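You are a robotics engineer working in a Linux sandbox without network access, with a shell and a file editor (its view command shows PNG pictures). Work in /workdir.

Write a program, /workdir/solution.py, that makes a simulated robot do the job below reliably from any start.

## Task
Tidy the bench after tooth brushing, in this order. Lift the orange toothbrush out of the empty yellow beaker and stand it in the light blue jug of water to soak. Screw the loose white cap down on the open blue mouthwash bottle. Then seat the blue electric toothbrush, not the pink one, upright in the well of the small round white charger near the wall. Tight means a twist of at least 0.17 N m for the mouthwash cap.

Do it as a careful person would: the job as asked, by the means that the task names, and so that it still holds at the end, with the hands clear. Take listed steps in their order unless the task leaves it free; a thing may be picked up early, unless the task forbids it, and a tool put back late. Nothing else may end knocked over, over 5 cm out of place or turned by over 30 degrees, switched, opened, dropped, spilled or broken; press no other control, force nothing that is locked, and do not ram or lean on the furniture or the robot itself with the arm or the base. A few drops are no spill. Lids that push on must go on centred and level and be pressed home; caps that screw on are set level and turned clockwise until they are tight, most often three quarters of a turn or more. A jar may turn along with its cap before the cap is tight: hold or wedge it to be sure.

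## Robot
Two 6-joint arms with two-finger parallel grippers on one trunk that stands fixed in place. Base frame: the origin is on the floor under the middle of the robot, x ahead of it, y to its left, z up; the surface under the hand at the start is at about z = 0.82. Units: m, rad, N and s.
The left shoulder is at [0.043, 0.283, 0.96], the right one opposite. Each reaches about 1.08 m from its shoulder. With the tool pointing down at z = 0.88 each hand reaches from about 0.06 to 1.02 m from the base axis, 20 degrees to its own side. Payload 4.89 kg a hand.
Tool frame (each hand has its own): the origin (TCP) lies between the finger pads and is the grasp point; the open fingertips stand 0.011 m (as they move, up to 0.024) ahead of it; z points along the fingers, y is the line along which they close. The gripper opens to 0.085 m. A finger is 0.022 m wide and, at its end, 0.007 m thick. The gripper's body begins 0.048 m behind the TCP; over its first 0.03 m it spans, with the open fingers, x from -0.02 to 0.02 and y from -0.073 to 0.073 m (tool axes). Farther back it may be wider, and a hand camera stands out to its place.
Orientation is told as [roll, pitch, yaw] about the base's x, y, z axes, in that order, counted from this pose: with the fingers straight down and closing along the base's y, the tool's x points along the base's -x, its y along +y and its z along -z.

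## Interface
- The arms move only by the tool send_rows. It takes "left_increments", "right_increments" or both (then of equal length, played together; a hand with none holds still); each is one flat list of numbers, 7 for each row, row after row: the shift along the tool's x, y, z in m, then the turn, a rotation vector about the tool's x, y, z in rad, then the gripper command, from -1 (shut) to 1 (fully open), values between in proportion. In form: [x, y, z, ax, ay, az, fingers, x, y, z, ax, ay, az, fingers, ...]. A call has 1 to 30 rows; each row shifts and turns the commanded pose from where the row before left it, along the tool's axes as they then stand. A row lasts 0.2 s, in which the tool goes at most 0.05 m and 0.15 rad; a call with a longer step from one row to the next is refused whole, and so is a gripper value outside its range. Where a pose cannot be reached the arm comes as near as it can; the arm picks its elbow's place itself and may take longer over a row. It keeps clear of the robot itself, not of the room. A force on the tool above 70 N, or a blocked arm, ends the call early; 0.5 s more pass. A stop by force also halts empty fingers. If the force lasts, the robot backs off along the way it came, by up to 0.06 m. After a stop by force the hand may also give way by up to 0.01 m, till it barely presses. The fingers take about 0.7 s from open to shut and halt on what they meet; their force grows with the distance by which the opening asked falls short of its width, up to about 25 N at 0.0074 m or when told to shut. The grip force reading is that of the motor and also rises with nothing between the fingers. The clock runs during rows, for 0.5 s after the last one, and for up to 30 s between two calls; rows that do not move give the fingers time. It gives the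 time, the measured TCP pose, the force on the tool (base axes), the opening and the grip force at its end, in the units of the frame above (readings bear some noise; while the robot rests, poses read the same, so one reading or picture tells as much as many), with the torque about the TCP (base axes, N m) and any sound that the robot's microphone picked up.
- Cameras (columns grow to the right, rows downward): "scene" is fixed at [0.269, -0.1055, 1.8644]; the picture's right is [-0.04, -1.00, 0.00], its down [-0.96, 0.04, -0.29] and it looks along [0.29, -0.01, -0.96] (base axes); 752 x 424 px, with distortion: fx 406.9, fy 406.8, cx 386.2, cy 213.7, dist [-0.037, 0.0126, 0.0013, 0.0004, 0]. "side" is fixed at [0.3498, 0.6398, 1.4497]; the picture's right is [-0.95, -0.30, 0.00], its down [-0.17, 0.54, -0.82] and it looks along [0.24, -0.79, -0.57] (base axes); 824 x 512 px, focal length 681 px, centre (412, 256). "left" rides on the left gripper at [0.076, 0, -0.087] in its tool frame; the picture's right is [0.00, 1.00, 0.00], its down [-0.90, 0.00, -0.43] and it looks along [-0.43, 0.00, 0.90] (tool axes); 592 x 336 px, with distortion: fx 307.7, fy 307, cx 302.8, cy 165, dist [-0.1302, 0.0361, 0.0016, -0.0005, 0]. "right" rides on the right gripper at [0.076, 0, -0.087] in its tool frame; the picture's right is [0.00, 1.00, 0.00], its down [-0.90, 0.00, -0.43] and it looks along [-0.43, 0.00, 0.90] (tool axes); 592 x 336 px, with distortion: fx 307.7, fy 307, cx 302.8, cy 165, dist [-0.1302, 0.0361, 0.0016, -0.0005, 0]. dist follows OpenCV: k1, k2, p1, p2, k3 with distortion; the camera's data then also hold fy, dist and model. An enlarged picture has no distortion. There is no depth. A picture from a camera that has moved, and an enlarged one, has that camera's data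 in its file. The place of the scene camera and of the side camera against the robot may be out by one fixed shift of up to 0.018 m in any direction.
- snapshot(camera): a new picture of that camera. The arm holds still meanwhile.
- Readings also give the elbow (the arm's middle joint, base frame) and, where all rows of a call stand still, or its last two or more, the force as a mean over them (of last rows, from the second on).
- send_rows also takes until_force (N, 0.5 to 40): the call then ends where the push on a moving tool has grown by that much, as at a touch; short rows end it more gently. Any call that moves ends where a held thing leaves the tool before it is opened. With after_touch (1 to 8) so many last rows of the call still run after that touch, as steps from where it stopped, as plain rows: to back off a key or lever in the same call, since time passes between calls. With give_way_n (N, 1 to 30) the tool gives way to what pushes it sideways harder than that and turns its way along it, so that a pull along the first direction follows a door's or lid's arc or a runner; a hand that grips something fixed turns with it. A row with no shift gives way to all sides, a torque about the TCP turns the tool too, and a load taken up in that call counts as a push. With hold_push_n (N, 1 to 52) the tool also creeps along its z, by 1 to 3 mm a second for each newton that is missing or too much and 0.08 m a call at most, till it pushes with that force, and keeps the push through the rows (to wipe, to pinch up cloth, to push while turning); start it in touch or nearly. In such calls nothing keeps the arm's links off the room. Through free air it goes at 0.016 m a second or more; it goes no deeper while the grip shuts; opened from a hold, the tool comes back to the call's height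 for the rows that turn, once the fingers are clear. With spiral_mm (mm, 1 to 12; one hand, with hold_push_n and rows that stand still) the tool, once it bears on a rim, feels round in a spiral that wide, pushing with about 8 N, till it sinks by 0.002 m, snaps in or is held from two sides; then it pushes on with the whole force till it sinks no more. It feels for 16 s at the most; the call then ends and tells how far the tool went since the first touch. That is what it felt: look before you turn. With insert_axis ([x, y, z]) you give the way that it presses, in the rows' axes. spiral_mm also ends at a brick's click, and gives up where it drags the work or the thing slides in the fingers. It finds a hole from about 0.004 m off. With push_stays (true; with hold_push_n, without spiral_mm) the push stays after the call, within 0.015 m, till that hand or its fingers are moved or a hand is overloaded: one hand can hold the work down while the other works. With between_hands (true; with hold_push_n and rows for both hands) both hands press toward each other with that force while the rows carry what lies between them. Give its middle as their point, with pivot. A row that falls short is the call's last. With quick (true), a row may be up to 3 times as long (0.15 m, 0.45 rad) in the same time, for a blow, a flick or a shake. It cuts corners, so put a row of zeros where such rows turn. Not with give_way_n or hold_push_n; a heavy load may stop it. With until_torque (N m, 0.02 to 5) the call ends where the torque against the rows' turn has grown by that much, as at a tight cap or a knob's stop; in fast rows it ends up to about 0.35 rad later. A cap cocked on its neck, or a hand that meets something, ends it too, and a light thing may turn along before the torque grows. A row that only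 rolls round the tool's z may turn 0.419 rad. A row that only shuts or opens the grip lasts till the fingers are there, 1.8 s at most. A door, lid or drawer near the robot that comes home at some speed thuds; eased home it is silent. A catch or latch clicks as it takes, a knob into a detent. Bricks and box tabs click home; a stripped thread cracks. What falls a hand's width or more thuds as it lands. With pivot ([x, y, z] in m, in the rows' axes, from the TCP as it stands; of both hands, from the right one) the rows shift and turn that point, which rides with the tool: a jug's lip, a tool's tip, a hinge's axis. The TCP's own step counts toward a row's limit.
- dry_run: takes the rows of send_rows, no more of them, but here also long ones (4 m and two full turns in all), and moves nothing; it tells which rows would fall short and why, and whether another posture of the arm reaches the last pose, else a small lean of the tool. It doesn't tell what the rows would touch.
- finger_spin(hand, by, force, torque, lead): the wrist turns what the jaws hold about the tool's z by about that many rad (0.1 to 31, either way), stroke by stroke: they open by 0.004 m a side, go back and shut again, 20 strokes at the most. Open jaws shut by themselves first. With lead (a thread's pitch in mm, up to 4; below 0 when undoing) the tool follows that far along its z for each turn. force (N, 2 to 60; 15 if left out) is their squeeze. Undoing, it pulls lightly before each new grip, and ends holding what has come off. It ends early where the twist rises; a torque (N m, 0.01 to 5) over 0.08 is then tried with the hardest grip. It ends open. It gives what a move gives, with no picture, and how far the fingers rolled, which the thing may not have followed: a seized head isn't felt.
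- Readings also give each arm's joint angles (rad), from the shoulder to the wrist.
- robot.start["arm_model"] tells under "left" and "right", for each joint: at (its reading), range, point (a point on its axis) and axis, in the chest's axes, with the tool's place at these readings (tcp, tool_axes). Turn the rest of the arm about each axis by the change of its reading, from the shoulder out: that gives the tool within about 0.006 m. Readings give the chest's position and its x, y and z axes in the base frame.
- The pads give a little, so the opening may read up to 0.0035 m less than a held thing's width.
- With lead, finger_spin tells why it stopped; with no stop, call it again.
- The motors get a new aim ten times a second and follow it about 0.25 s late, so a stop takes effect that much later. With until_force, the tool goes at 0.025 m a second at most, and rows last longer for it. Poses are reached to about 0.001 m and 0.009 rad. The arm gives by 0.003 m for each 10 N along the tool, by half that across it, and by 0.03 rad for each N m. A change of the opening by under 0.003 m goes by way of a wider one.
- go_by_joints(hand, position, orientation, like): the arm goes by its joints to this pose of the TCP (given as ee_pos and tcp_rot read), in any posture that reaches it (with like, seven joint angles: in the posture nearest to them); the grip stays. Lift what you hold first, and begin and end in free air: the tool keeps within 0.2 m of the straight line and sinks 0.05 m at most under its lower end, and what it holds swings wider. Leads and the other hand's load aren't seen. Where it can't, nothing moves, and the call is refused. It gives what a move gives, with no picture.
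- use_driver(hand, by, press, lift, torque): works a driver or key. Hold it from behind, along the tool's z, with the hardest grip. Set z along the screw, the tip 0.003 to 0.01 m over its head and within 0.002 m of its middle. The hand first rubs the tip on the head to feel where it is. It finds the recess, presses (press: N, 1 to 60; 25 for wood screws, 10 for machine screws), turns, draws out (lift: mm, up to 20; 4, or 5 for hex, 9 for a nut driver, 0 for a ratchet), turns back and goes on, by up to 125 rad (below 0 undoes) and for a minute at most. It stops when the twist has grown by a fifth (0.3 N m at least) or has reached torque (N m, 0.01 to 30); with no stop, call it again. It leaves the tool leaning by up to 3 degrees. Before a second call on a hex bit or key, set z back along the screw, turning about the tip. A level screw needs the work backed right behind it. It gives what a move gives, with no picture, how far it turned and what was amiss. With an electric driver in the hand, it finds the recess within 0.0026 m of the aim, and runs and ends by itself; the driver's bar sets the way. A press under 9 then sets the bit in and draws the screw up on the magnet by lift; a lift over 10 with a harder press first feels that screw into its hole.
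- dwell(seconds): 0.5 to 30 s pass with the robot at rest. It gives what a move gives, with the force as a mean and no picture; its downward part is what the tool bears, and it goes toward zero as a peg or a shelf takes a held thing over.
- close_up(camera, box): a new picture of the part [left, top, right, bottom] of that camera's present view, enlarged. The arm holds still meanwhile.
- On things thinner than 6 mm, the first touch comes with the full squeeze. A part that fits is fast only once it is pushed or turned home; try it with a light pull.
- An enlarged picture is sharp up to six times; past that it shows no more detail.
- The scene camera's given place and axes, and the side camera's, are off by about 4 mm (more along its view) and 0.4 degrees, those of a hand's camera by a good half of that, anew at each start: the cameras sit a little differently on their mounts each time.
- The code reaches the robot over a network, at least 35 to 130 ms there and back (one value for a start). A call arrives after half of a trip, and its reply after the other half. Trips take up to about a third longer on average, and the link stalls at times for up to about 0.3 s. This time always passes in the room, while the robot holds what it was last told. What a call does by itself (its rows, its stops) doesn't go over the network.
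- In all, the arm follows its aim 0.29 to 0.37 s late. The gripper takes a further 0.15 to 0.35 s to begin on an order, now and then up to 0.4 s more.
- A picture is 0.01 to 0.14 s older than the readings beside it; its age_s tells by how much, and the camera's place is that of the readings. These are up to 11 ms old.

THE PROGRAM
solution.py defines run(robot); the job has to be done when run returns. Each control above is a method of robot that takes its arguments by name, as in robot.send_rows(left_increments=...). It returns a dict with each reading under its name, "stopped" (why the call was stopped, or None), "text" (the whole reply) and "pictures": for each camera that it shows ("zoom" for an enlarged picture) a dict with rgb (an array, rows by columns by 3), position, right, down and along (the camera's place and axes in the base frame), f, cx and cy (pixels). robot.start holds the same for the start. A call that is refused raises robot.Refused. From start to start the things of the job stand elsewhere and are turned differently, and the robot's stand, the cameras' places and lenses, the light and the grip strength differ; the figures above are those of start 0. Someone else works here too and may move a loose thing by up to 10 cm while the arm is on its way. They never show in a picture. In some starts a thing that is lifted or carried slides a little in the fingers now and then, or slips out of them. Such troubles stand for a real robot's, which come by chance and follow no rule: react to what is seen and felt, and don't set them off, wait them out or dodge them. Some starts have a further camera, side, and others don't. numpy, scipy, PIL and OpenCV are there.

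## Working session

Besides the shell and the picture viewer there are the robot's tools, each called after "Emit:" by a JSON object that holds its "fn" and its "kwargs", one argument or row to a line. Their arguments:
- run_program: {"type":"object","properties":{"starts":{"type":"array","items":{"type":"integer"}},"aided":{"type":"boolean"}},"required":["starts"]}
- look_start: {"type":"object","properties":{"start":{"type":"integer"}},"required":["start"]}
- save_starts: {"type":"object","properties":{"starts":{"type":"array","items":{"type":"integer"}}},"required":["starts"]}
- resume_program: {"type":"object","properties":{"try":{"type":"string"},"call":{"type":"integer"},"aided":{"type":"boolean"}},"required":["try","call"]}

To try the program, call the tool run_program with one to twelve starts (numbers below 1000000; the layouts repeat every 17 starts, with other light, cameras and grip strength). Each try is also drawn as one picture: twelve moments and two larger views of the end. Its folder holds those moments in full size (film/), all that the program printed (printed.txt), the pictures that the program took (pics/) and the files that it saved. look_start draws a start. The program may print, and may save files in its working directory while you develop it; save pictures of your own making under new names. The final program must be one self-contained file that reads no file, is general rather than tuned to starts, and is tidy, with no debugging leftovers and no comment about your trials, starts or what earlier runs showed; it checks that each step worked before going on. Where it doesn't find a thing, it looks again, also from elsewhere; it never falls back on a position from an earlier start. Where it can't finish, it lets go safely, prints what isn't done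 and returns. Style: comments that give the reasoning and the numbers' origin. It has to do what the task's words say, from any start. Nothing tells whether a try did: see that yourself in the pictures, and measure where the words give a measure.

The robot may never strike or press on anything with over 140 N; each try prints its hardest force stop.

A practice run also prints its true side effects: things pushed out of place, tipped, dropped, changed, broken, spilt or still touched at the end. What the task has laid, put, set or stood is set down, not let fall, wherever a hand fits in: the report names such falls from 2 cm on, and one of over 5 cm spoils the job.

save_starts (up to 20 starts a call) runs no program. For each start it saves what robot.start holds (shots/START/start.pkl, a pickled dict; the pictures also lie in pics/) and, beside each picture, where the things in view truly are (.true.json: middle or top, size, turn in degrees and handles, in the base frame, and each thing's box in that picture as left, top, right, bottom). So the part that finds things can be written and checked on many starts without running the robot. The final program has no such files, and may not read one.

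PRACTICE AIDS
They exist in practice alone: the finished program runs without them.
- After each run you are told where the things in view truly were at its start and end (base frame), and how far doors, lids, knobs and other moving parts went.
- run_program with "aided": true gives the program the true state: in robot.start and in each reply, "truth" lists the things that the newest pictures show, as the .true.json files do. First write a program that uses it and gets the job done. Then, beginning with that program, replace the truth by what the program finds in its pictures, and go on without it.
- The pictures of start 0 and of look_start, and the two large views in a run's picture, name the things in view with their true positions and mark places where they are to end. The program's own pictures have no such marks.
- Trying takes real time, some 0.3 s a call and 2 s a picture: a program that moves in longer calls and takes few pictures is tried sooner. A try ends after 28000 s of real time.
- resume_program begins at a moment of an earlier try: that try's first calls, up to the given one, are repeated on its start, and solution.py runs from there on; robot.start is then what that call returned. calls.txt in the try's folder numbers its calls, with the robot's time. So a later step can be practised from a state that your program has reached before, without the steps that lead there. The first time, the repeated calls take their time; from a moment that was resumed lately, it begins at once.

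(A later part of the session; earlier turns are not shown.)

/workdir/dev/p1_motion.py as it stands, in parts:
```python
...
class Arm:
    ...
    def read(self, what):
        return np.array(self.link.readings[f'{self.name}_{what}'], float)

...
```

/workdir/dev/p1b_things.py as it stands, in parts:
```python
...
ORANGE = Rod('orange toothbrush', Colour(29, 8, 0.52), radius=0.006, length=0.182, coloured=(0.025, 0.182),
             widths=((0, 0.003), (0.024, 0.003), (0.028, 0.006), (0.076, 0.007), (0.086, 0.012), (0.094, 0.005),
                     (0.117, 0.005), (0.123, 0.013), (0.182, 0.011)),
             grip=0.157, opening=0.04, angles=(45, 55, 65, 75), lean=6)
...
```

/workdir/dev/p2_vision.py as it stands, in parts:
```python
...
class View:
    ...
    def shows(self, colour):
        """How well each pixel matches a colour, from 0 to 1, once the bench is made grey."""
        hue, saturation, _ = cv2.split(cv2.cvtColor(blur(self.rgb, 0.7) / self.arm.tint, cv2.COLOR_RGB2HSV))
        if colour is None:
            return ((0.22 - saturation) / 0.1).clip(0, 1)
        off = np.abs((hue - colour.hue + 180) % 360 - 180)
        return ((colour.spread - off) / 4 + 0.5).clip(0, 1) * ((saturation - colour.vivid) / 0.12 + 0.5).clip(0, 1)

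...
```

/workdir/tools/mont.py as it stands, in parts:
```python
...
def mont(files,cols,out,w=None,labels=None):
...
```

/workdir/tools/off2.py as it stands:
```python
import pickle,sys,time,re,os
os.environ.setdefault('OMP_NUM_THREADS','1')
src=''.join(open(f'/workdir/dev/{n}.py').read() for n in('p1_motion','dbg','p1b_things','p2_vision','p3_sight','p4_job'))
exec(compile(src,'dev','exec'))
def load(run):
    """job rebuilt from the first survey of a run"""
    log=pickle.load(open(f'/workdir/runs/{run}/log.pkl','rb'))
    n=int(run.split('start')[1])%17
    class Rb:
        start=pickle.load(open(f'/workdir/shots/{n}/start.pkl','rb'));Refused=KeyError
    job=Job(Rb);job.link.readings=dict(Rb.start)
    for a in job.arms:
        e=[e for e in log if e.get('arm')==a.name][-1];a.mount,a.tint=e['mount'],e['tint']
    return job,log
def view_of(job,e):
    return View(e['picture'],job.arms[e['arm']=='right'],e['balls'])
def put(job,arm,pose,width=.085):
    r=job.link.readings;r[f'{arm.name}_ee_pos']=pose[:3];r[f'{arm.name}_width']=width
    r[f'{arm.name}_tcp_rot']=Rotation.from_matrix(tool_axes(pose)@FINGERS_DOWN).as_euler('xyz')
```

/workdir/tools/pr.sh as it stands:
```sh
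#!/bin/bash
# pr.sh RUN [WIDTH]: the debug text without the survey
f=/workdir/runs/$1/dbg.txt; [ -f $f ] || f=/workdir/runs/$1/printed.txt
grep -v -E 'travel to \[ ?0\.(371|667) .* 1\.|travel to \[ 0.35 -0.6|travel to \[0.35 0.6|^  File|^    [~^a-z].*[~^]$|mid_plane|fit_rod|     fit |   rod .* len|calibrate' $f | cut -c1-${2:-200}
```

Emit:
{"fn": "run_program", "kwargs": {
  "starts": [0,7,15,2],
  "aided": true
}}

```text
start 0: the program ran to its end; ended at 1583 s after 738 calls; force stops 0; side effects: none; picture: runs/015_start0/film.png
truly, at the start (base frame, m): toothbrush middle [0.45, -0.072, 0.918], turned -90.0 degrees; mouthwash bottle middle [0.536, 0.096, 0.874], turned -167.0 degrees; electric toothbrush middle [0.72, 0.2, 0.941], turned -90.0 degrees; toothbrush charger well top [0.823, 0.167, 0.834], turned -73.0 degrees; mouthwash cap middle [0.605, 0.22, 0.982], turned -90.0 degrees; hand soap pump middle [0.604, 0.1, 0.975], slid to -0.0 (shut 0.0, open 0.012); mouthwash bottle middle [0.605, 0.22, 0.904], turned -90.0 degrees; toothbrush key middle [0.703, 0.2, 0.92], slid to -0.0 (shut 0.0, open 0.003); toothbrush key middle [0.703, 0.135, 0.92], slid to -0.0 (shut 0.0, open 0.003); hand soap bottle middle [0.615, 0.1, 0.886], turned -90.0 degrees; lipstick cap middle [0.59, -0.42, 0.871], turned -90.0 degrees; wax pot middle [0.64, -0.222, 0.864], turned -110.0 degrees; electric toothbrush middle [0.72, 0.135, 0.941], turned -90.0 degrees; makeup mirror head middle [0.878, -0.37, 1.03], turned to -0.0 degrees (shut 0.0, open 35.0); makeup sponge middle [0.605, -0.35, 0.834]; face cream lid middle [0.73, -0.37, 0.866], turned -90.0 degrees
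truly, at the end (base frame, m): toothbrush middle [0.448, -0.085, 0.918], turned -90.0 degrees; mouthwash bottle middle [0.543, 0.095, 0.874], turned -168.0 degrees; electric toothbrush middle [0.824, 0.169, 0.955], turned -45.0 degrees; toothbrush charger well top [0.823, 0.167, 0.834], turned -73.0 degrees; water jug middle [0.439, -0.427, 0.895], turned -67.0 degrees; towel tongs middle [0.572, -0.605, 0.828], turned -90.0 degrees; folded glasses middle [0.6, 0.57, 0.841], turned -85.0 degrees; lipstick cap middle [0.59, -0.42, 0.871], turned -90.0 degrees; sprung arm of the tongs middle [0.598, -0.62, 0.828], turned to 12.0 degrees (shut 0.0, open 12.0)
truly, parts that move: hand soap pump slides from 0 (shut) to 12 (open) mm: -0 at the start, -0 to -0 on the way, -0 at the end; toothbrush key slides from 0 (shut) to 3 (open) mm: -0 at the start, -0 to -0 on the way, -0 at the end; makeup mirror head turns from 0 (shut) to 35 (open) degrees: -0 at the start, -0 to -0 on the way, -0 at the end; wax warmer dial turns from 0 (shut) to 180 (open) degrees: 0 at the start, 0 to 0 on the way, 0 at the end; sprung arm of the tongs turns from 0 (shut) to 12 (open) degrees: 12 at the start, 12 to 12 on the way, 12 at the end; nail lamp key slides from 0 (shut) to 3 (open) mm: -0 at the start, -0 to -0 on the way, -0 at the end; straightener arm turns from -9 (shut) to 0 (open) degrees: -9 at the start, -9 to -9 on the way, -9 at the end; mirror light key slides from 0 (shut) to 3 (open) mm: -0 at the start, -0 to -0 on the way, -0 at the end
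  SLID orange toothbrush [ 2.2 -0.5  2.3] t 217.7 w 0.0121 ([0.434, -0.405, 0.98], -89.0, 84)
Trouble in standing the orange toothbrush in the jug: the orange toothbrush would not go into the jug.
  SLID orange toothbrush [ 1.8 -0.1  2.6] t 708.4 w 0.0117 ([0.433, -0.403, 1.166], -87.0, 83)
Trouble in standing the orange toothbrush in the jug: the orange toothbrush is not to be seen at the hand.
  SLID orange toothbrush [ 2.7  0.2 -3. ] t 800.9 w 0.0117 ([0.448, -0.08, 0.921], -90.0, 4)
Trouble in standing the orange toothbrush in the jug: the orange toothbrush is not to be seen at the hand.
  SLID orange toothbrush [ 1.9 -0.6  8.7] t 1062.4 w 0.0119 ([0.452, -0.088, 0.97], -90.0, 4)
  SLID orange toothbrush [ 2.5 -0.1 -4.1] t 1069.9 w 0.0119 ([0.448, -0.085, 0.918], -90.0, 0)
Trouble in standing the orange toothbrush in the jug: there is no room to take the orange toothbrush to the ju
  SLID bottle [-4.6 -0.6  1.1] t 1374.7 w 0.0432 ([0.516, 0.116, 0.874], 163.0, 0)
DONE cap_bottle 1482.3 341
DONE dock_brush 1572.2 351
Not done: standing the orange toothbrush in the jug.

start 7: the program ran to its end; ended at 2503 s after 1171 calls; force stops 0; side effects: none; picture: runs/015_start7/film.png
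truly, at the start (base frame, m): toothbrush middle [0.5, -0.072, 0.918], turned -90.0 degrees; mouthwash bottle middle [0.574, 0.277, 0.874], turned 30.0 degrees; electric toothbrush middle [0.77, 0.2, 0.941], turned -90.0 degrees; toothbrush charger well top [1.026, 0.136, 0.834], turned 101.0 degrees; mouthwash cap middle [0.655, 0.22, 0.982], turned -90.0 degrees; hand soap pump middle [0.654, 0.1, 0.975], slid to -0.0 (shut 0.0, open 0.012); beaker middle [0.5, -0.07, 0.865], turned -90.0 degrees; mouthwash bottle middle [0.655, 0.22, 0.904], turned -90.0 degrees; nail polish cap middle [0.65, -0.05, 0.858], turned -90.0 degrees; wax pot middle [0.69, -0.222, 0.864], turned -110.0 degrees; toothbrush key middle [0.753, 0.2, 0.92], slid to -0.0 (shut 0.0, open 0.003); nail polish bottle middle [0.65, -0.05, 0.837], turned -90.0 degrees; hand soap bottle middle [0.665, 0.1, 0.886], turned -90.0 degrees; toothbrush key middle [0.753, 0.135, 0.92], slid to -0.0 (shut 0.0, open 0.003); mouthwash cap middle [0.47, 0.08, 0.829], turned -90.0 degrees; makeup sponge middle [0.655, -0.35, 0.834]
truly, at the end (base frame, m): toothbrush middle [0.503, -0.072, 0.918], turned -90.0 degrees; mouthwash bottle middle [0.573, 0.279, 0.874], turned 31.0 degrees; electric toothbrush middle [0.77, 0.203, 0.941], turned -90.0 degrees; toothbrush charger well top [1.026, 0.136, 0.834], turned 101.0 degrees; water jug middle [0.468, -0.452, 0.895], turned 149.0 degrees
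truly, parts that move: hand soap pump slides from 0 (shut) to 12 (open) mm: -0 at the start, -0 to -0 on the way, -0 at the end; toothbrush key slides from 0 (shut) to 3 (open) mm: -0 at the start, -0 to -0 on the way, -0 at the end; sun cream flip lid turns from 0 (shut) to 150 (open) degrees: -0 at the start, -0 to -0 on the way, -0 at the end; hand cream flip lid turns from 0 (shut) to 150 (open) degrees: -0 at the start, -0 to -0 on the way, -0 at the end; baby oil flip cap turns from 0 (shut) to 150 (open) degrees: -0 at the start, -0 to -0 on the way, -0 at the end; nail lamp key slides from 0 (shut) to 3 (open) mm: -0 at the start, -0 to -0 on the way, -0 at the end; makeup mirror head turns from 0 (shut) to 35 (open) degrees: -0 at the start, -0 to -0 on the way, -0 at the end; wax warmer dial turns from 0 (shut) to 180 (open) degrees: 0 at the start, 0 to 0 on the way, 0 at the end
Trouble in standing the orange toothbrush in the jug: the orange toothbrush would not go into the jug.
Trouble in standing the orange toothbrush in the jug: the orange toothbrush would not go into the jug.
Trouble in standing the orange toothbrush in the jug: the orange toothbrush would not go into the jug.
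Trouble in standing the orange toothbrush in the jug: the left arm did not arrive: it fell short.
DONE cap_bottle 1894.2 325
Trouble in seating the electric toothbrush in its charger: there is no clear way for the left arm.
Trouble in seating the electric toothbrush in its charger: there is no clear way for the left arm.
Trouble in seating the electric toothbrush in its charger: there is no clear way for the left arm.
Trouble in seating the electric toothbrush in its charger: there is no clear way for the left arm.
Not done: standing the orange toothbrush in the jug; seating the electric toothbrush in its charger.

start 15: the program ran to its end; ended at 1930 s after 850 calls; force stops 0; side effects: bench brush was dropped, not set down; picture: runs/015_start15/film.png
truly, at the start (base frame, m): toothbrush middle [0.5, -0.072, 0.918], turned -90.0 degrees; mouthwash bottle middle [0.531, 0.423, 0.874], turned 110.0 degrees; electric toothbrush middle [0.77, 0.2, 0.941], turned -90.0 degrees; toothbrush charger well top [0.909, 0.179, 0.834], turned 124.0 degrees; beaker middle [0.5, -0.07, 0.865], turned -90.0 degrees; nail polish cap middle [0.65, -0.05, 0.858], turned -90.0 degrees; mouthwash cap middle [0.655, 0.22, 0.982], turned -90.0 degrees; hand soap pump middle [0.654, 0.1, 0.975], slid to -0.0 (shut 0.0, open 0.012); nail polish bottle middle [0.65, -0.05, 0.837], turned -90.0 degrees; wax pot middle [0.69, -0.222, 0.864], turned -110.0 degrees; gel nail tip middle [0.74, -0.033, 0.849], turned -90.0 degrees; gel nail tip middle [0.74, -0.014, 0.849], turned -90.0 degrees; hand soap bottle middle [0.665, 0.1, 0.886], turned -90.0 degrees; mouthwash bottle middle [0.655, 0.22, 0.904], turned -90.0 degrees; gel nail tip middle [0.74, 0.005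, 0.849], turned -90.0 degrees; mouthwash cap middle [0.47, 0.08, 0.829], turned -90.0 degrees
truly, at the end (base frame, m): toothbrush middle [0.457, -0.443, 0.909], turned -88.0 degrees; mouthwash bottle middle [0.532, 0.421, 0.874], turned 110.0 degrees; electric toothbrush middle [0.908, 0.18, 0.955], turned -23.0 degrees; toothbrush charger well top [0.909, 0.179, 0.834], turned 124.0 degrees; water jug middle [0.465, -0.457, 0.895], turned -19.0 degrees; mouthwash cap middle [0.532, 0.421, 0.923], turned 12.0 degrees
truly, parts that move: hand soap pump slides from 0 (shut) to 12 (open) mm: -0 at the start, -0 to -0 on the way, -0 at the end; toothbrush key slides from 0 (shut) to 3 (open) mm: -0 at the start, -0 to -0 on the way, -0 at the end; sun cream flip lid turns from 0 (shut) to 150 (open) degrees: -0 at the start, -0 to -0 on the way, -0 at the end; hand cream flip lid turns from 0 (shut) to 150 (open) degrees: -0 at the start, -0 to -0 on the way, -0 at the end; baby oil flip cap turns from 0 (shut) to 150 (open) degrees: -0 at the start, -0 to -0 on the way, -0 at the end; nail lamp key slides from 0 (shut) to 3 (open) mm: -0 at the start, -0 to -0 on the way, -0 at the end; makeup mirror head turns from 0 (shut) to 35 (open) degrees: -0 at the start, -0 to -0 on the way, -0 at the end; wax warmer dial turns from 0 (shut) to 180 (open) degrees: 0 at the start, 0 to 0 on the way, 0 at the end
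  SLID orange toothbrush [ 2.2 -0.4  2.8] t 364.5 w 0.012 ([0.448, -0.443, 1.164], -81.0, 83)
Trouble in standing the orange toothbrush in the jug: the orange toothbrush would not go into the jug.
Trouble in standing the orange toothbrush in the jug: the orange toothbrush would not go into the jug.
Trouble in standing the orange toothbrush in the jug: there is no room to take the orange toothbrush to the ju
  SLID orange toothbrush [3.7 0.3 2. ] t 1365.6 w 0.0116 ([0.451, -0.443, 0.933], -88.0, 83)
  SLID orange toothbrush [ 2.9 -0.5  1.8] t 1488.2 w 0.0109 ([0.452, -0.443, 1.146], -90.0, 82)
Trouble in standing the orange toothbrush in the jug: the orange toothbrush would not go into the jug.
Could not put it back: there is no clear way for the right arm.
DONE cap_bottle 1830.4 330
DONE dock_brush 1919.3 339
Not done: standing the orange toothbrush in the jug.

start 2: the program ran to its end; ended at 549 s after 241 calls; force stops 0; side effects: none; picture: runs/015_start2/film.png
truly, at the start (base frame, m): toothbrush middle [0.5, -0.022, 0.918], turned -90.0 degrees; mouthwash bottle middle [0.594, 0.359, 0.874], turned 55.0 degrees; electric toothbrush middle [0.77, 0.25, 0.941], turned -90.0 degrees; toothbrush charger well top [0.899, 0.222, 0.834], turned -71.0 degrees; mouthwash cap middle [0.655, 0.27, 0.982], turned -90.0 degrees; beaker middle [0.5, -0.02, 0.865], turned -90.0 degrees; hand soap pump middle [0.654, 0.15, 0.975], slid to -0.0 (shut 0.0, open 0.012); nail polish cap middle [0.65, 0.0, 0.858], turned -90.0 degrees; nail polish bottle middle [0.65, 0.0, 0.837], turned -90.0 degrees; water jug middle [0.382, -0.09, 0.895], turned 109.0 degrees; mouthwash bottle middle [0.655, 0.27, 0.904], turned -90.0 degrees; hand soap bottle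 middle [0.665, 0.15, 0.886], turned -90.0 degrees; wax pot middle [0.69, -0.172, 0.864], turned -110.0 degrees; gel nail tip middle [0.74, 0.017, 0.849], turned -90.0 degrees; gel nail tip middle [0.74, 0.036, 0.849], turned -90.0 degrees; gel nail tip middle [0.74, 0.055, 0.849], turned -90.0 degrees
truly, at the end (base frame, m): toothbrush middle [0.388, -0.098, 0.908], turned -89.0 degrees; jug top [0.387, -0.105, 0.824], turned 109.0 degrees; mouthwash bottle middle [0.593, 0.36, 0.874], turned 56.0 degrees; electric toothbrush middle [0.899, 0.222, 0.955], turned -38.0 degrees; toothbrush charger well top [0.899, 0.222, 0.834], turned -71.0 degrees; mouthwash cap middle [0.593, 0.36, 0.923], turned 10.0 degrees
truly, parts that move: hand soap pump slides from 0 (shut) to 12 (open) mm: -0 at the start, -0 to -0 on the way, -0 at the end; toothbrush key slides from 0 (shut) to 3 (open) mm: -0 at the start, -0 to -0 on the way, -0 at the end; nail lamp key slides from 0 (shut) to 3 (open) mm: -0 at the start, -0 to -0 on the way, -0 at the end; makeup mirror head turns from 0 (shut) to 35 (open) degrees: -0 at the start, -0 to -0 on the way, -0 at the end; wax warmer dial turns from 0 (shut) to 180 (open) degrees: 0 at the start, 0 to 0 on the way, 0 at the end; straightener arm turns from -9 (shut) to 0 (open) degrees: -9 at the start, -9 to -9 on the way, -9 at the end; sprung arm of the tongs turns from 0 (shut) to 12 (open) degrees: 12 at the start, 12 to 12 on the way, 12 at the end; hair dryer switch slides from 0 (shut) to 18 (open) mm: 0 at the start, 0 to 0 on the way, 0 at the end
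DONE soak_brush 279.5 74
DONE cap_bottle 442.3 83
DONE dock_brush 538.8 93
The bench is tidy.
```

```bash
cd /workdir && bash tools/pr.sh 015_start0 170 | sed -n 1,110p
```

```text
   right travel to [ 0.47  -0.345  1.181] [ 70. -11.] gaps [0.04] t 30.6
   right travel to [ 0.47  -0.205  1.181] [-70. -11.] gaps [0.04] t 33.7
   left travel to [0.47  0.345 1.181] [-70. -11.] gaps [0.04] t 80.3
   left travel to [0.47  0.205 1.181] [ 70. -11.] gaps [0.04] t 83.4
  survey jug [([0.431, -0.41, 0.97], 0.86)] ([0.433, -0.412, 0.824], -67.0, None)
  survey bottle [([0.535, 0.097, 0.928], 0.94)] ([0.536, 0.096, 0.874], -167.0, 0)
  survey cap [([0.419, 0.08, 0.838], 0.93), ([1.075, 0.557, 0.838], 0.52), ([0.579, -0.448, 0.838], 0.5)] ([0.42, 0.08, 0.829], -90.0, 0)
  survey charger [([0.822, 0.168, 0.86], 0.9), ([1.013, -0.391, 0.86], 0.63), ([1.014, -0.347, 0.86], 0.6)] ([0.823, 0.167, 0.834], -73.0, None)
  survey orange toothbrush [([0.449, -0.045, 0.914], None)] ([0.45, -0.072, 0.918], -90.0, 0)
  survey electric toothbrush [([0.719, 0.201, 0.9], None)] ([0.72, 0.2, 0.941], -90.0, 0)
  wall 1.0444379859870578
   right travel to [ 0.449 -0.41   1.159] [  0. -22.] gaps [0.04] t 121.4
   right travel to [ 0.42  -0.419  1.16 ] [ 30. -12.] gaps [0.04] t 123.7
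  disc jug right [ 0.4329 -0.4118  0.9696] miss 0.07 ([0.433, -0.412, 0.824], -67.0, None)
   right travel to [ 0.448 -0.403  1.16 ] [ 30. -22.] gaps [0.04] t 126.0
  in rim 0 ([0.45, -0.072, 0.918], -90.0, 0)
   right travel to [ 0.367 -0.092  1.077] [30. 18.] gaps [0.04] t 127.7
   right travel to [0.402 0.037 1.077] [-60.  18.] gaps [0.04] t 131.0
   right travel to [ 0.544 -0.045  1.077] [-180.   18.] gaps [0.04] t 134.8
  rod orange toothbrush [ 0.4503 -0.1634  0.9114  0.4502 -0.0724  0.9122  0.4501  0.0186  0.9129] ([0.45, -0.072, 0.918], -90.0, 0)
    grip [ 90. -45.] 0.008 stand 0.04
    grip [ 90. -35.] 0.009 stand 0.04
    grip [ 90. -25.] 0.01 stand 0.04
    grip [ 90. -15.] 0.011 stand 0.04
   right travel to [0.45  0.041 0.961] [ 90. -45.] gaps [0.04, 0.031] t 143.5
  stays orange toothbrush [0.0004 0.0004] [ 0.    -0.002 -0.   ] ([0.45, -0.072, 0.918], -90.0, 0)
   right travel to [ 0.433 -0.4    1.201] [90. 39.] gaps [0.04, 0.04] t 160.4
   left travel to [ 0.408 -0.317  1.073] [-75.  30.] gaps [0.04, 0.037, 0.036] t 166.5
  stays jug [ 0.4325 -0.4116  0.9696] [ 0.4329 -0.4118  0.9696] ([0.433, -0.412, 0.824], -67.0, None)
   left travel to [ 0.337 -0.304  1.274] [-45.  30.] gaps [0.037] t 174.9
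  held orange toothbrush foot moved [ -1.9892  -2.4136 -35.9347] turned -1.0 mid [ 0.4353 -0.4078  1.0943] ([0.436, -0.409, 1.131], -94.0, 84)
   right travel to [ 0.435 -0.394  1.237] [90. 38.] gaps [0.034] t 185.4
   left travel to [ 0.408 -0.317  1.073] [-75.  30.] gaps [0.04, 0.039, 0.036] t 186.8
  stays jug [ 0.4329 -0.4128  0.9696] [ 0.4329 -0.4118  0.9696] ([0.433, -0.412, 0.824], -67.0, None)
   left travel to [ 0.335 -0.302  1.274] [-45.  30.] gaps [0.037] t 195.4
  held orange toothbrush foot moved [ 1.009  -2.3635 -0.7689] turned 1.6 mid [ 0.4328 -0.401   1.1293] ([0.434, -0.402, 1.167], -96.0, 83)
  SLID orange toothbrush [ 2.2 -0.5  2.3] t 217.7 w 0.0121 ([0.434, -0.405, 0.98], -89.0, 84)
  short by -0.017868995839129154 [ 0.5 -0.4  0.2] 0.0121
   left travel to [ 0.408 -0.317  1.073] [-75.  30.] gaps [0.04, 0.037, 0.036] t 232.5
  stays jug [ 0.4328 -0.4123  0.9696] [ 0.4329 -0.4118  0.9696] ([0.433, -0.412, 0.824], -67.0, None)
   left travel to [ 0.334 -0.303  1.274] [-45.  30.] gaps [0.036] t 240.7
  held orange toothbrush foot moved [ 9.6253 -5.8221 -0.2089] turned 3.4 mid [ 0.4339 -0.4029  1.1284] ([0.434, -0.404, 1.165], -88.0, 84)
   right travel to [ 0.425 -0.403  1.239] [90. 43.] gaps [0.04] t 251.4
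   left travel to [ 0.408 -0.317  1.073] [-75.  30.] gaps [0.04, 0.038, 0.036] t 252.6
  stays jug [ 0.4331 -0.4128  0.9696] [ 0.4329 -0.4118  0.9696] ([0.433, -0.412, 0.824], -67.0, None)
   left travel to [ 0.326 -0.303  1.274] [-45.  30.] gaps [0.034] t 260.9
  held orange toothbrush foot moved [-9.3771  8.2308 -0.5308] turned -4.8 mid [ 0.4253 -0.4024  1.1304] ([0.426, -0.406, 1.167], -91.0, 87)
   right travel to [ 0.434 -0.395  1.239] [90. 38.] gaps [0.04] t 273.1
   left travel to [ 0.408 -0.317  1.073] [-75.  30.] gaps [0.04, 0.038, 0.036] t 274.2
  stays jug [ 0.4327 -0.4118  0.9696] [ 0.4329 -0.4118  0.9696] ([0.433, -0.412, 0.824], -67.0, None)
   left travel to [ 0.335 -0.303  1.275] [-45.  30.] gaps [0.037] t 282.6
  held orange toothbrush foot moved [ 7.788  -6.5336  2.7787] turned 4.5 mid [ 0.4331 -0.4017  1.1323] ([0.434, -0.403, 1.168], -89.0, 83)
   right travel to [ 0.426 -0.404  1.237] [90. 43.] gaps [0.04] t 293.3
   left travel to [ 0.408 -0.317  1.073] [-75.  30.] gaps [0.04, 0.039, 0.036] t 294.5
  stays jug [ 0.4326 -0.4112  0.9696] [ 0.4329 -0.4118  0.9696] ([0.433, -0.412, 0.824], -67.0, None)
   left travel to [ 0.327 -0.303  1.273] [-45.  30.] gaps [0.035] t 302.9
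  held orange toothbrush foot moved [-3.4124  1.8747 -4.4563] turned -2.0 mid [ 0.4274 -0.4034  1.1255] ([0.427, -0.406, 1.165], -93.0, 87)
  short by -0.017904422336035397 [ 0.3 -0.1 -0.5] 0.0121
   left travel to [ 0.408 -0.317  1.073] [-75.  30.] gaps [0.04, 0.039, 0.036] t 339.9
  stays jug [ 0.4321 -0.4107  0.9696] [ 0.4329 -0.4118  0.9696] ([0.433, -0.412, 0.824], -67.0, None)
   left travel to [ 0.331 -0.302  1.274] [-45.  30.] gaps [0.036] t 348.5
  held orange toothbrush foot moved [ 2.7693 -1.9598  0.3214] turned 1.4 mid [ 0.4303 -0.4017  1.1303] ([0.43, -0.403, 1.168], -86.0, 85)
  short by -0.019400593578217995 [ 0.5  0.2 -0.2] 0.0121
   left travel to [ 0.408 -0.317  1.073] [-75.  30.] gaps [0.04, 0.036, 0.036] t 385.9
  stays jug [ 0.433  -0.4128  0.9696] [ 0.4329 -0.4118  0.9696] ([0.433, -0.412, 0.824], -67.0, None)
   left travel to [ 0.327 -0.299  1.273] [-45.  30.] gaps [0.037] t 394.4
  held orange toothbrush foot moved [-5.7825  4.8835  0.2431] turned -2.8 mid [ 0.4253 -0.3979  1.1296] ([0.426, -0.401, 1.166], -91.0, 87)
Trouble in standing the orange toothbrush in the jug: the orange toothbrush would not go into the jug.
   right travel to [ 0.451 -0.002  0.948] [ 90. -44.] gaps [0.04, 0.04, 0.018] t 405.0
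   stopped: stopped in row 28 (right hand): the force on the tool changed by as much as was asked; the commanded pose now lies on the row's line, as far along as 
   right travel to [ 0.47  -0.345  1.181] [ 70. -11.] gaps [0.04] t 453.2
   right travel to [ 0.47  -0.205  1.181] [-70. -11.] gaps [0.04] t 456.2
   left travel to [0.47  0.345 1.181] [-70. -11.] gaps [0.04] t 498.9
   left travel to [0.47  0.205 1.181] [ 70. -11.] gaps [0.04] t 502.0
  survey jug [([0.431, -0.41, 0.97], 0.85)] ([0.433, -0.412, 0.824], -67.0, None)
  survey bottle [([0.535, 0.096, 0.928], 0.94), ([0.907, 0.654, 0.928], 0.31)] ([0.536, 0.096, 0.874], -167.0, 0)
  survey cap [([0.419, 0.08, 0.838], 0.92), ([0.698, 0.585, 0.838], 0.77), ([0.987, -0.687, 0.838], 0.63)] ([0.42, 0.08, 0.829], -90.0, 0)
  survey charger [([0.822, 0.168, 0.86], 0.91), ([1.013, -0.392, 0.86], 0.62), ([1.014, -0.348, 0.86], 0.61)] ([0.823, 0.167, 0.834], -73.0, None)
  survey orange toothbrush [([0.451, -0.047, 0.913], None)] ([0.451, -0.077, 0.918], -90.0, 0)
  survey electric toothbrush [([0.719, 0.2, 0.899], None)] ([0.72, 0.2, 0.941], -90.0, 0)
  wall 1.0439482467574626
   right travel to [ 0.449 -0.41   1.159] [  0. -22.] gaps [0.04] t 535.5
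   right travel to [ 0.42  -0.419  1.16 ] [ 30. -12.] gaps [0.04] t 537.8
  disc jug right [ 0.4331 -0.4117  0.9698] miss 0.05 ([0.433, -0.412, 0.824], -67.0, None)
   right travel to [ 0.449 -0.403  1.16 ] [ 30. -22.] gaps [0.04] t 540.2
  in rim 0 ([0.451, -0.077, 0.918], -90.0, 0)
   right travel to [ 0.369 -0.094  1.076] [30. 18.] gaps [0.04] t 541.8
   right travel to [ 0.498 -0.129  1.076] [120.  18.] gaps [0.04] t 544.9
   right travel to [0.498 0.035 1.076] [-120.   18.] gaps [0.04] t 548.7
  rod orange toothbrush [ 0.4512 -0.1687  0.9113  0.4512 -0.0777  0.9122  0.4512  0.0133  0.9131] ([0.451, -0.077, 0.918], -90.0, 0)
    grip [ 90. -44.] 0.006 stand 0.04
    grip [ 90. -34.] 0.006 stand 0.04
    grip [ 90. -24.] 0.007 stand 0.04
    grip [ 90. -14.] 0.008 stand 0.04
   right travel to [0.451 0.036 0.961] [ 90. -44.] gaps [0.04, 0.031] t 557.3
  stays orange toothbrush [0.0004 0.0005] [-0.    -0.002 -0.   ] ([0.451, -0.077, 0.918], -90.0, 0)
   right travel to [ 0.432 -0.4    1.202] [90. 39.] gaps [0.038, 0.04] t 575.0
   left travel to [ 0.408 -0.317  1.073] [-75.  30.] gaps [0.04, 0.038, 0.036] t 581.1
  stays jug [ 0.4325 -0.4114  0.9698] [ 0.4331 -0.4117  0.9698] ([0.433, -0.412, 0.824], -67.0, None)
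   left travel to [ 0.336 -0.302  1.276] [-45.  30.] gaps [0.036] t 589.3
  held orange toothbrush foot moved [ -0.9985  -2.7664 -35.9097] turned -0.6 mid [ 0.4333 -0.4055  1.0966] ([0.434, -0.407, 1.133], -90.0, 83)
   right travel to [ 0.433 -0.395  1.238] [90. 38.] gaps [0.036] t 599.9
   left travel to [ 0.408 -0.317  1.073] [-75.  30.] gaps [0.04, 0.04, 0.036] t 601.2
  stays jug [ 0.4326 -0.4109  0.9698] [ 0.4331 -0.4117  0.9698] ([0.433, -0.412, 0.824], -67.0, None)
   left travel to [ 0.333 -0.302  1.273] [-45.  30.] gaps [0.036] t 609.5
  held orange toothbrush foot moved [ 1.7706 -1.6194 -1.8348] turned 0.9 mid [ 0.4316 -0.4022  1.1271] ([0.432, -0.403, 1.166], -88.0, 83)
  short by -0.01737088137853693 [0.1 0.2 0. ] 0.0117
   left travel to [ 0.408 -0.317  1.073] [-75.  30.] gaps [0.04, 0.037, 0.036] t 646.4
  stays jug [ 0.4324 -0.4113  0.9698] [ 0.4331 -0.4117  0.9698] ([0.433, -0.412, 0.824], -67.0, None)
   left travel to [ 0.334 -0.304  1.273] [-45.  30.] gaps [0.037] t 655.0
```

```bash
cd /workdir && cat > /tmp/v.py <<'EOF'
exec(open('/workdir/tools/off2.py').read())
sys.path.insert(0,'/workdir/tools');from mont import mont
ims=[];labs=[]
for run,k in (('015_start0',1),('015_start7',1),('015_start15',1),('015_start2',1)):
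    job,log=load(run)
    es=[(i,e) for i,e in enumerate(log) if 'picture' in e and e['by'][-1]=='rod_at_hand'][:2*k]
    for i,e in es:
        v=view_of(job,e);im=np.ascontiguousarray(v.rgb[...,::-1]).clip(0,255).astype(np.uint8)
        ims.append(im);labs.append(f'{run} #{i}')
        if e['arm']=='left':
            m=np.dstack([1-v.clear,v.shows(ORANGE.colour.paled),v.shows(ORANGE.colour)])
            ims.append((m*255).astype(np.uint8));labs.append('mask')
mont(ims,3,'/workdir/m.png',592,labs)
EOF
python3 /tmp/v.py
```

```text
(no output)
```

View /workdir/m.png

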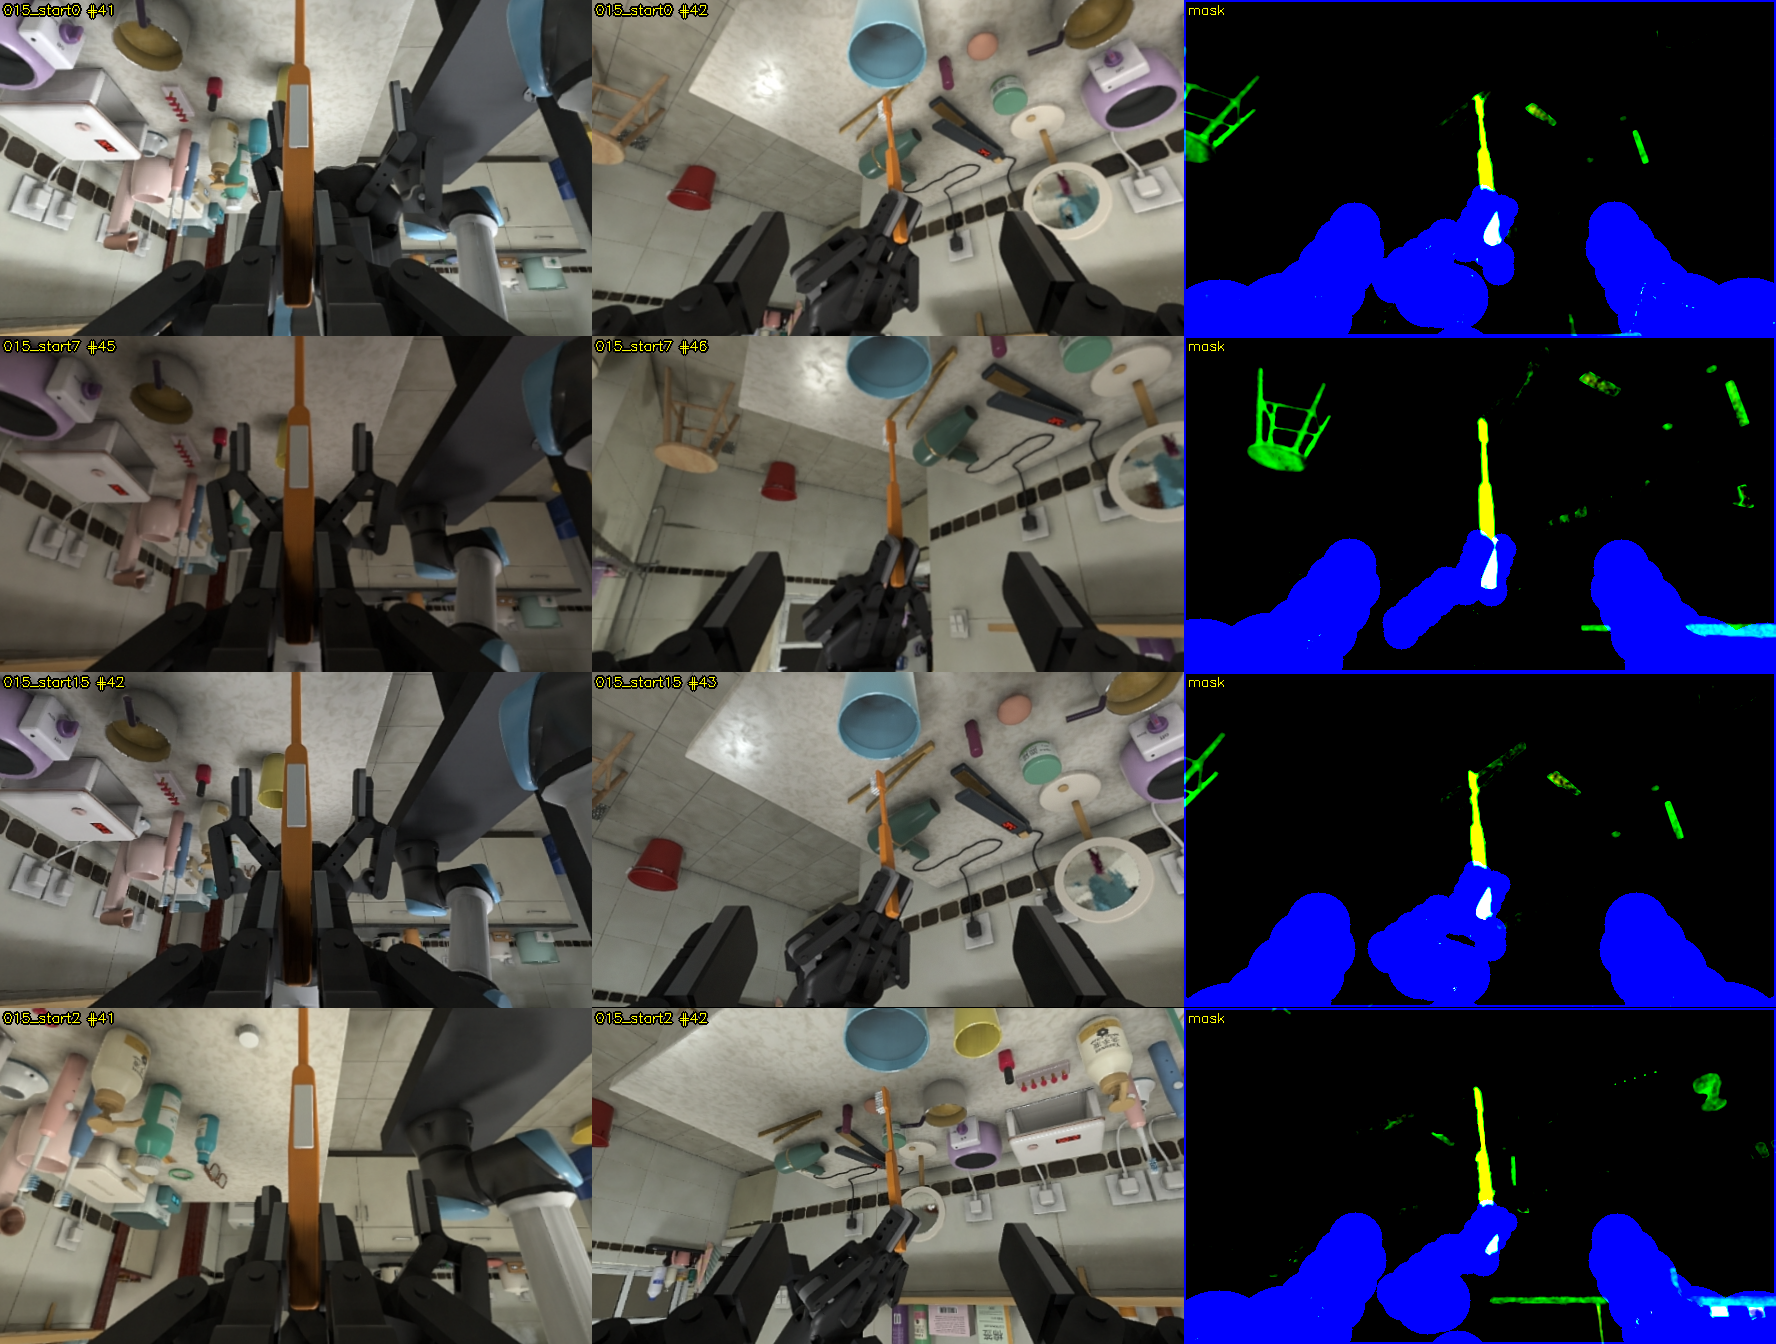

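```bash
cd /workdir && bash tools/pr.sh 015_start7 170 > /tmp/p.txt; grep -n -B9 'fell short' /tmp/p.txt; n=$(grep -n 'DONE cap' /tmp/p.txt | cut -d: -f1); sed -n "$((n-34)),$((n+48))p" /tmp/p.txt
```

```text
235-   left travel to [ 0.481 -0.363  1.073] [-90.  30.] gaps [0.04, 0.037, 0.04] t 1586.0
236-  stays jug [ 0.4817 -0.4614  0.9695] [ 0.481  -0.4603  0.9695] ([0.481, -0.46, 0.824], 149.0, None)
237-   left travel to [ 0.401 -0.309  1.24 ] [-60.  42.] gaps [0.04] t 1595.4
238-  held orange toothbrush foot moved [  0.2388  -3.3168 -34.8448] turned -0.0 mid [ 0.4825 -0.4547  1.0932] ([0.483, -0.456, 1.13], -92.0, 84)
239-   right travel to [ 0.482 -0.445  1.237] [90. 39.] gaps [0.033] t 1606.2
240-   left travel to [ 0.481 -0.363  1.073] [-90.  30.] gaps [0.04, 0.039, 0.04] t 1607.6
241-  stays jug [ 0.4815 -0.4626  0.9695] [ 0.481  -0.4603  0.9695] ([0.481, -0.46, 0.824], 149.0, None)
242-   left travel to [ 0.399 -0.308  1.242] [-60.  42.] gaps [0.039] t 1616.8
243-  held orange toothbrush foot moved [ 0.0653  0.174  -0.018 ] turned -0.0 mid [ 0.4811 -0.4505  1.1305] ([0.481, -0.452, 1.167], -92.0, 84)
244:Trouble in standing the orange toothbrush in the jug: the left arm did not arrive: it fell short.
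  survey electric toothbrush [([0.769, 0.199, 0.9], None)] ([0.77, 0.2, 0.941], -90.0, 0)
  wall 1.1009518244787082
   left travel to [0.571 0.261 1.041] [75. -1.] gaps [0.034] t 1726.8
   left travel to [0.558 0.277 1.041] [ 0. -1.] gaps [0.033] t 1750.0
  disc bottle left [0.5746 0.2767 0.929 ] miss 0.16 ([0.574, 0.277, 0.874], 30.0, 0)
    plan left [0. 0.] [120. -70. 120. -70.] bound 0.004 strokes 0.004 picks 0.021 gap 0.004
    plan left [-0.025  0.   ] [120. -70. 120. -70.] bound 0.018 strokes 0.018 picks 0.021 gap 0.018
  hold left [0.5696 0.2853 0.87  ] [120. -70.] [0.5446 0.2853 0.87  ] [120. -70.] first -14.999999999999998 time 0.3
   left travel to [0.541 0.334 0.891] [120. -70.] gaps [0.04, 0.04] t 1753.3
   right travel to [0.523 0.277 1.061] [0. 9.] gaps [0.04, 0.04, 0.032] t 1760.1
  stays bottle [0.5741 0.2765 0.929 ] [0.5746 0.2767 0.929 ] ([0.574, 0.277, 0.874], 30.0, 0)
   stopped: stopped in row 5 (left hand): the force on the tool changed by as much as was asked; the commanded pose now lies on the row's line, as far along as th
   right travel to [0.55  0.274 1.042] [-75. -12.] gaps [0.038] t 1789.2
   right travel to [0.514 0.278 1.037] [0. 9.] gaps [0.037, 0.032] t 1795.1
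  disc bottle right [0.5491 0.2784 0.9291] miss 0.0 ([0.549, 0.279, 0.874], 31.0, 0)
   right travel to [0.45  0.08  0.959] [ 0. -1.] gaps [0.031, 0.04] t 1799.4
   right travel to [0.465 0.06  0.959] [75. -1.] gaps [0.04, 0.031] t 1802.4
  disc cap right [0.4699 0.0795 0.8379] miss 0.13 ([0.47, 0.08, 0.829], -90.0, 0)
   right travel to [0.47  0.08  0.909] [-15.   0.] gaps [0.027, 0.033, 0.026] t 1806.4
  stays cap [0.4701 0.0797 0.8379] [0.4699 0.0795 0.8379] ([0.47, 0.08, 0.829], -90.0, 0)
   right travel to [0.549 0.278 0.987] [-15.   0.] gaps [0.021, 0.032, 0.023] t 1818.4
  cap over ([0.548, 0.278, 0.95], -90.0, 1) [ 0.0006 -0.      0.0192] 0.0296 ([0.549, 0.279, 0.874], 31.0, 0)
   stopped: stopped in row 13 (right hand): the force on the tool changed by as much as was asked; the commanded pose now lies on the row's line, as far along as 
   stopped: stopped in row 3 (right hand): it sank and bears again, or is held from two sides; the commanded pose is now the measured one
  cap set ([0.549, 0.279, 0.926], -90.0, 0) [0.0008 0.0001 0.0195] 0.0296 ([0.549, 0.279, 0.874], 31.0, 0)
  touch -0.00010000000000010001 sank 0.011399999999999966 [ 0.0007  0.0001  0.0025 -0.0013 -0.006 ]
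  stroke 75.0 [ 0.     -0.0004  0.0014] [-1.  -0.4  4.6] 0.04 -0.03
  stroke 75.0 [-0.0002 -0.0003  0.0003] [-2.9 -0.8  3.8] 0.03 -0.01
  stroke 75.0 [-0.0004  0.0005 -0.0008] [-0.3  0.3  5.8] 0.02 -0.07
   stopped: stopped in row 6 (right hand): the torque grew by the amount asked; the commanded pose is now the measured one
  stroke 36.0 [-0.0002  0.0003 -0.0001] [-1.9  1.6  0.4] -0.28 0.25
   stopped: stopped in row 5 (right hand): the force on the tool changed by as much as was asked; the commanded pose now lies on the row's line, as far along as t
  pull 0.0010999999999999899 [ 0.2 -0.2 -0.6] -0.2 ([0.549, 0.28, 0.924], 9.0, 0)
   stopped: stopped in row 6 (left hand): the force on the tool changed by as much as was asked; the commanded pose now lies on the row's line, as far along as th
DONE cap_bottle 1894.2 325
   left travel to [0.926 0.163 1.013] [-15.  18.] gaps [0.04, 0.04, 0.035, 0.027] t 1894.2
   left travel to [0.9   0.101 0.988] [15. 30.] gaps [0.027, 0.036, 0.033] t 1904.5
  disc charger left [1.0277 0.1359 0.8621] miss 0.09 ([1.026, 0.136, 0.834], 101.0, None)
   left travel to [0.683 0.113 1.04 ] [45. 30.] gaps [0.034, 0.037, 0.035] t 1908.2
   left travel to [0.687 0.247 1.063] [-30.  18.] gaps [0.04, 0.04] t 1912.1
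   left travel to [0.801 0.317 1.04 ] [-105.   30.] gaps [0.037] t 1916.2
  rod electric toothbrush [0.7705 0.1999 0.8213 0.7699 0.1997 0.9428 0.7693 0.1996 1.0643] ([0.77, 0.2, 0.941], -90.0, 0)
  seated 265.2 0.3 ([0.77, 0.2, 0.941], -90.0, 0)
    grip [-105.   48.] 0.027 stand -inf
    grip [-98.  58.] 0.028 stand 0.006
    grip [-105.   42.] 0.027 stand -inf
   left travel to [0.777 0.257 0.996] [-98.  58.] gaps [0.031] t 1919.7
  stays electric toothbrush [-0.0001 -0.    ] [0. 0. 0.] ([0.77, 0.2, 0.941], -90.0, 0)
   left travel to [1.021 0.136 1.074] [-15.  58.] gaps [0.012, 0.04, 0.04, 0.01] t 1930.2
   right travel to [0.885 0.098 0.999] [15. 30.] gaps [0.04, 0.03, 0.024] t 1938.4
  stays charger [1.0275 0.1361 0.8621] [1.0277 0.1359 0.8621] ([1.026, 0.136, 0.834], 101.0, None)
   right travel to [ 0.918 -0.055  1.132] [60. 42.] gaps [0.023] t 1945.5
  held electric toothbrush foot moved [ 1.7078 -1.1583 -1.9941] turned -4.0 mid [1.0207 0.1355 1.0518] ([1.027, 0.134, 1.052], -8.0, 0)
Trouble in seating the electric toothbrush in its charger: there is no clear way for the left arm.
   left travel to [0.77  0.206 0.993] [-98.  58.] gaps [0.009, 0.04, 0.04, 0.011] t 1954.2
   stopped: stopped in row 29 (left hand): the force on the tool changed by as much as was asked; the commanded pose now lies on the row's line, as far along as t
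   right travel to [ 0.47  -0.345  1.181] [ 70. -11.] gaps [0.04] t 2003.8
   right travel to [ 0.47  -0.205  1.181] [-70. -11.] gaps [0.04] t 2006.9
   left travel to [0.47  0.345 1.181] [-70. -11.] gaps [0.04] t 2050.7
   left travel to [0.47  0.205 1.181] [ 70. -11.] gaps [0.04] t 2053.7
  survey jug [([0.477, -0.459, 0.97], 0.84)] ([0.481, -0.46, 0.824], 149.0, None)
  survey bottle [([0.571, 0.278, 0.932], 0.88)] ([0.573, 0.279, 0.874], 31.0, 0)
  survey charger [([1.027, 0.136, 0.86], 0.71), ([1.061, -0.393, 0.86], 0.6)] ([1.026, 0.136, 0.834], 101.0, None)
  survey orange toothbrush [([0.501, -0.055, 0.916], None)] ([0.503, -0.072, 0.918], -90.0, 0)
  survey electric toothbrush [([0.768, 0.199, 0.898], None)] ([0.769, 0.2, 0.941], -90.0, 0)
  wall 1.0996936667036463
   left travel to [0.926 0.163 1.013] [-15.  18.] gaps [0.04, 0.035, 0.029] t 2058.6
   left travel to [0.9   0.101 0.988] [15. 30.] gaps [0.028, 0.035, 0.033] t 2090.1
  disc charger left [1.0271 0.136  0.8624] miss 0.09 ([1.026, 0.136, 0.834], 101.0, None)
   left travel to [0.682 0.113 1.038] [45. 30.] gaps [0.033, 0.04, 0.035] t 2093.9
   left travel to [0.672 0.296 1.104] [-45.  18.] gaps [0.035] t 2097.7
   left travel to [0.82  0.393 1.033] [-105.   42.] gaps [0.04] t 2101.2
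  rod electric toothbrush [0.7694 0.1996 0.8214 0.7687 0.1998 0.9429 0.768  0.1999 1.0644] ([0.769, 0.2, 0.941], -90.0, 0)
  seated 265.7 0.3 ([0.769, 0.2, 0.941], -90.0, 0)
    grip [-98.  48.] 0.034 stand 0.004
    grip [-98.  58.] 0.033 stand 0.006
    grip [-98.  42.] 0.034 stand 0.005
   left travel to [0.775 0.25  1.005] [-98.  48.] gaps [0.039, 0.026] t 2104.3
  stays electric toothbrush [-0.0002 -0.0002] [0. 0. 0.] ([0.769, 0.2, 0.941], -90.0, 0)
   left travel to [1.022 0.137 1.076] [-22.  48.] gaps [0.012, 0.04, 0.028, 0.011] t 2115.5
   right travel to [0.885 0.098 0.999] [15. 30.] gaps [0.04, 0.033, 0.027] t 2122.3
  stays charger [1.0266 0.1359 0.8624] [1.0271 0.136  0.8624] ([1.026, 0.136, 0.834], 101.0, None)
   right travel to [0.912 0.019 1.11 ] [45. 42.] gaps [0.026, 0.035] t 2128.9
```

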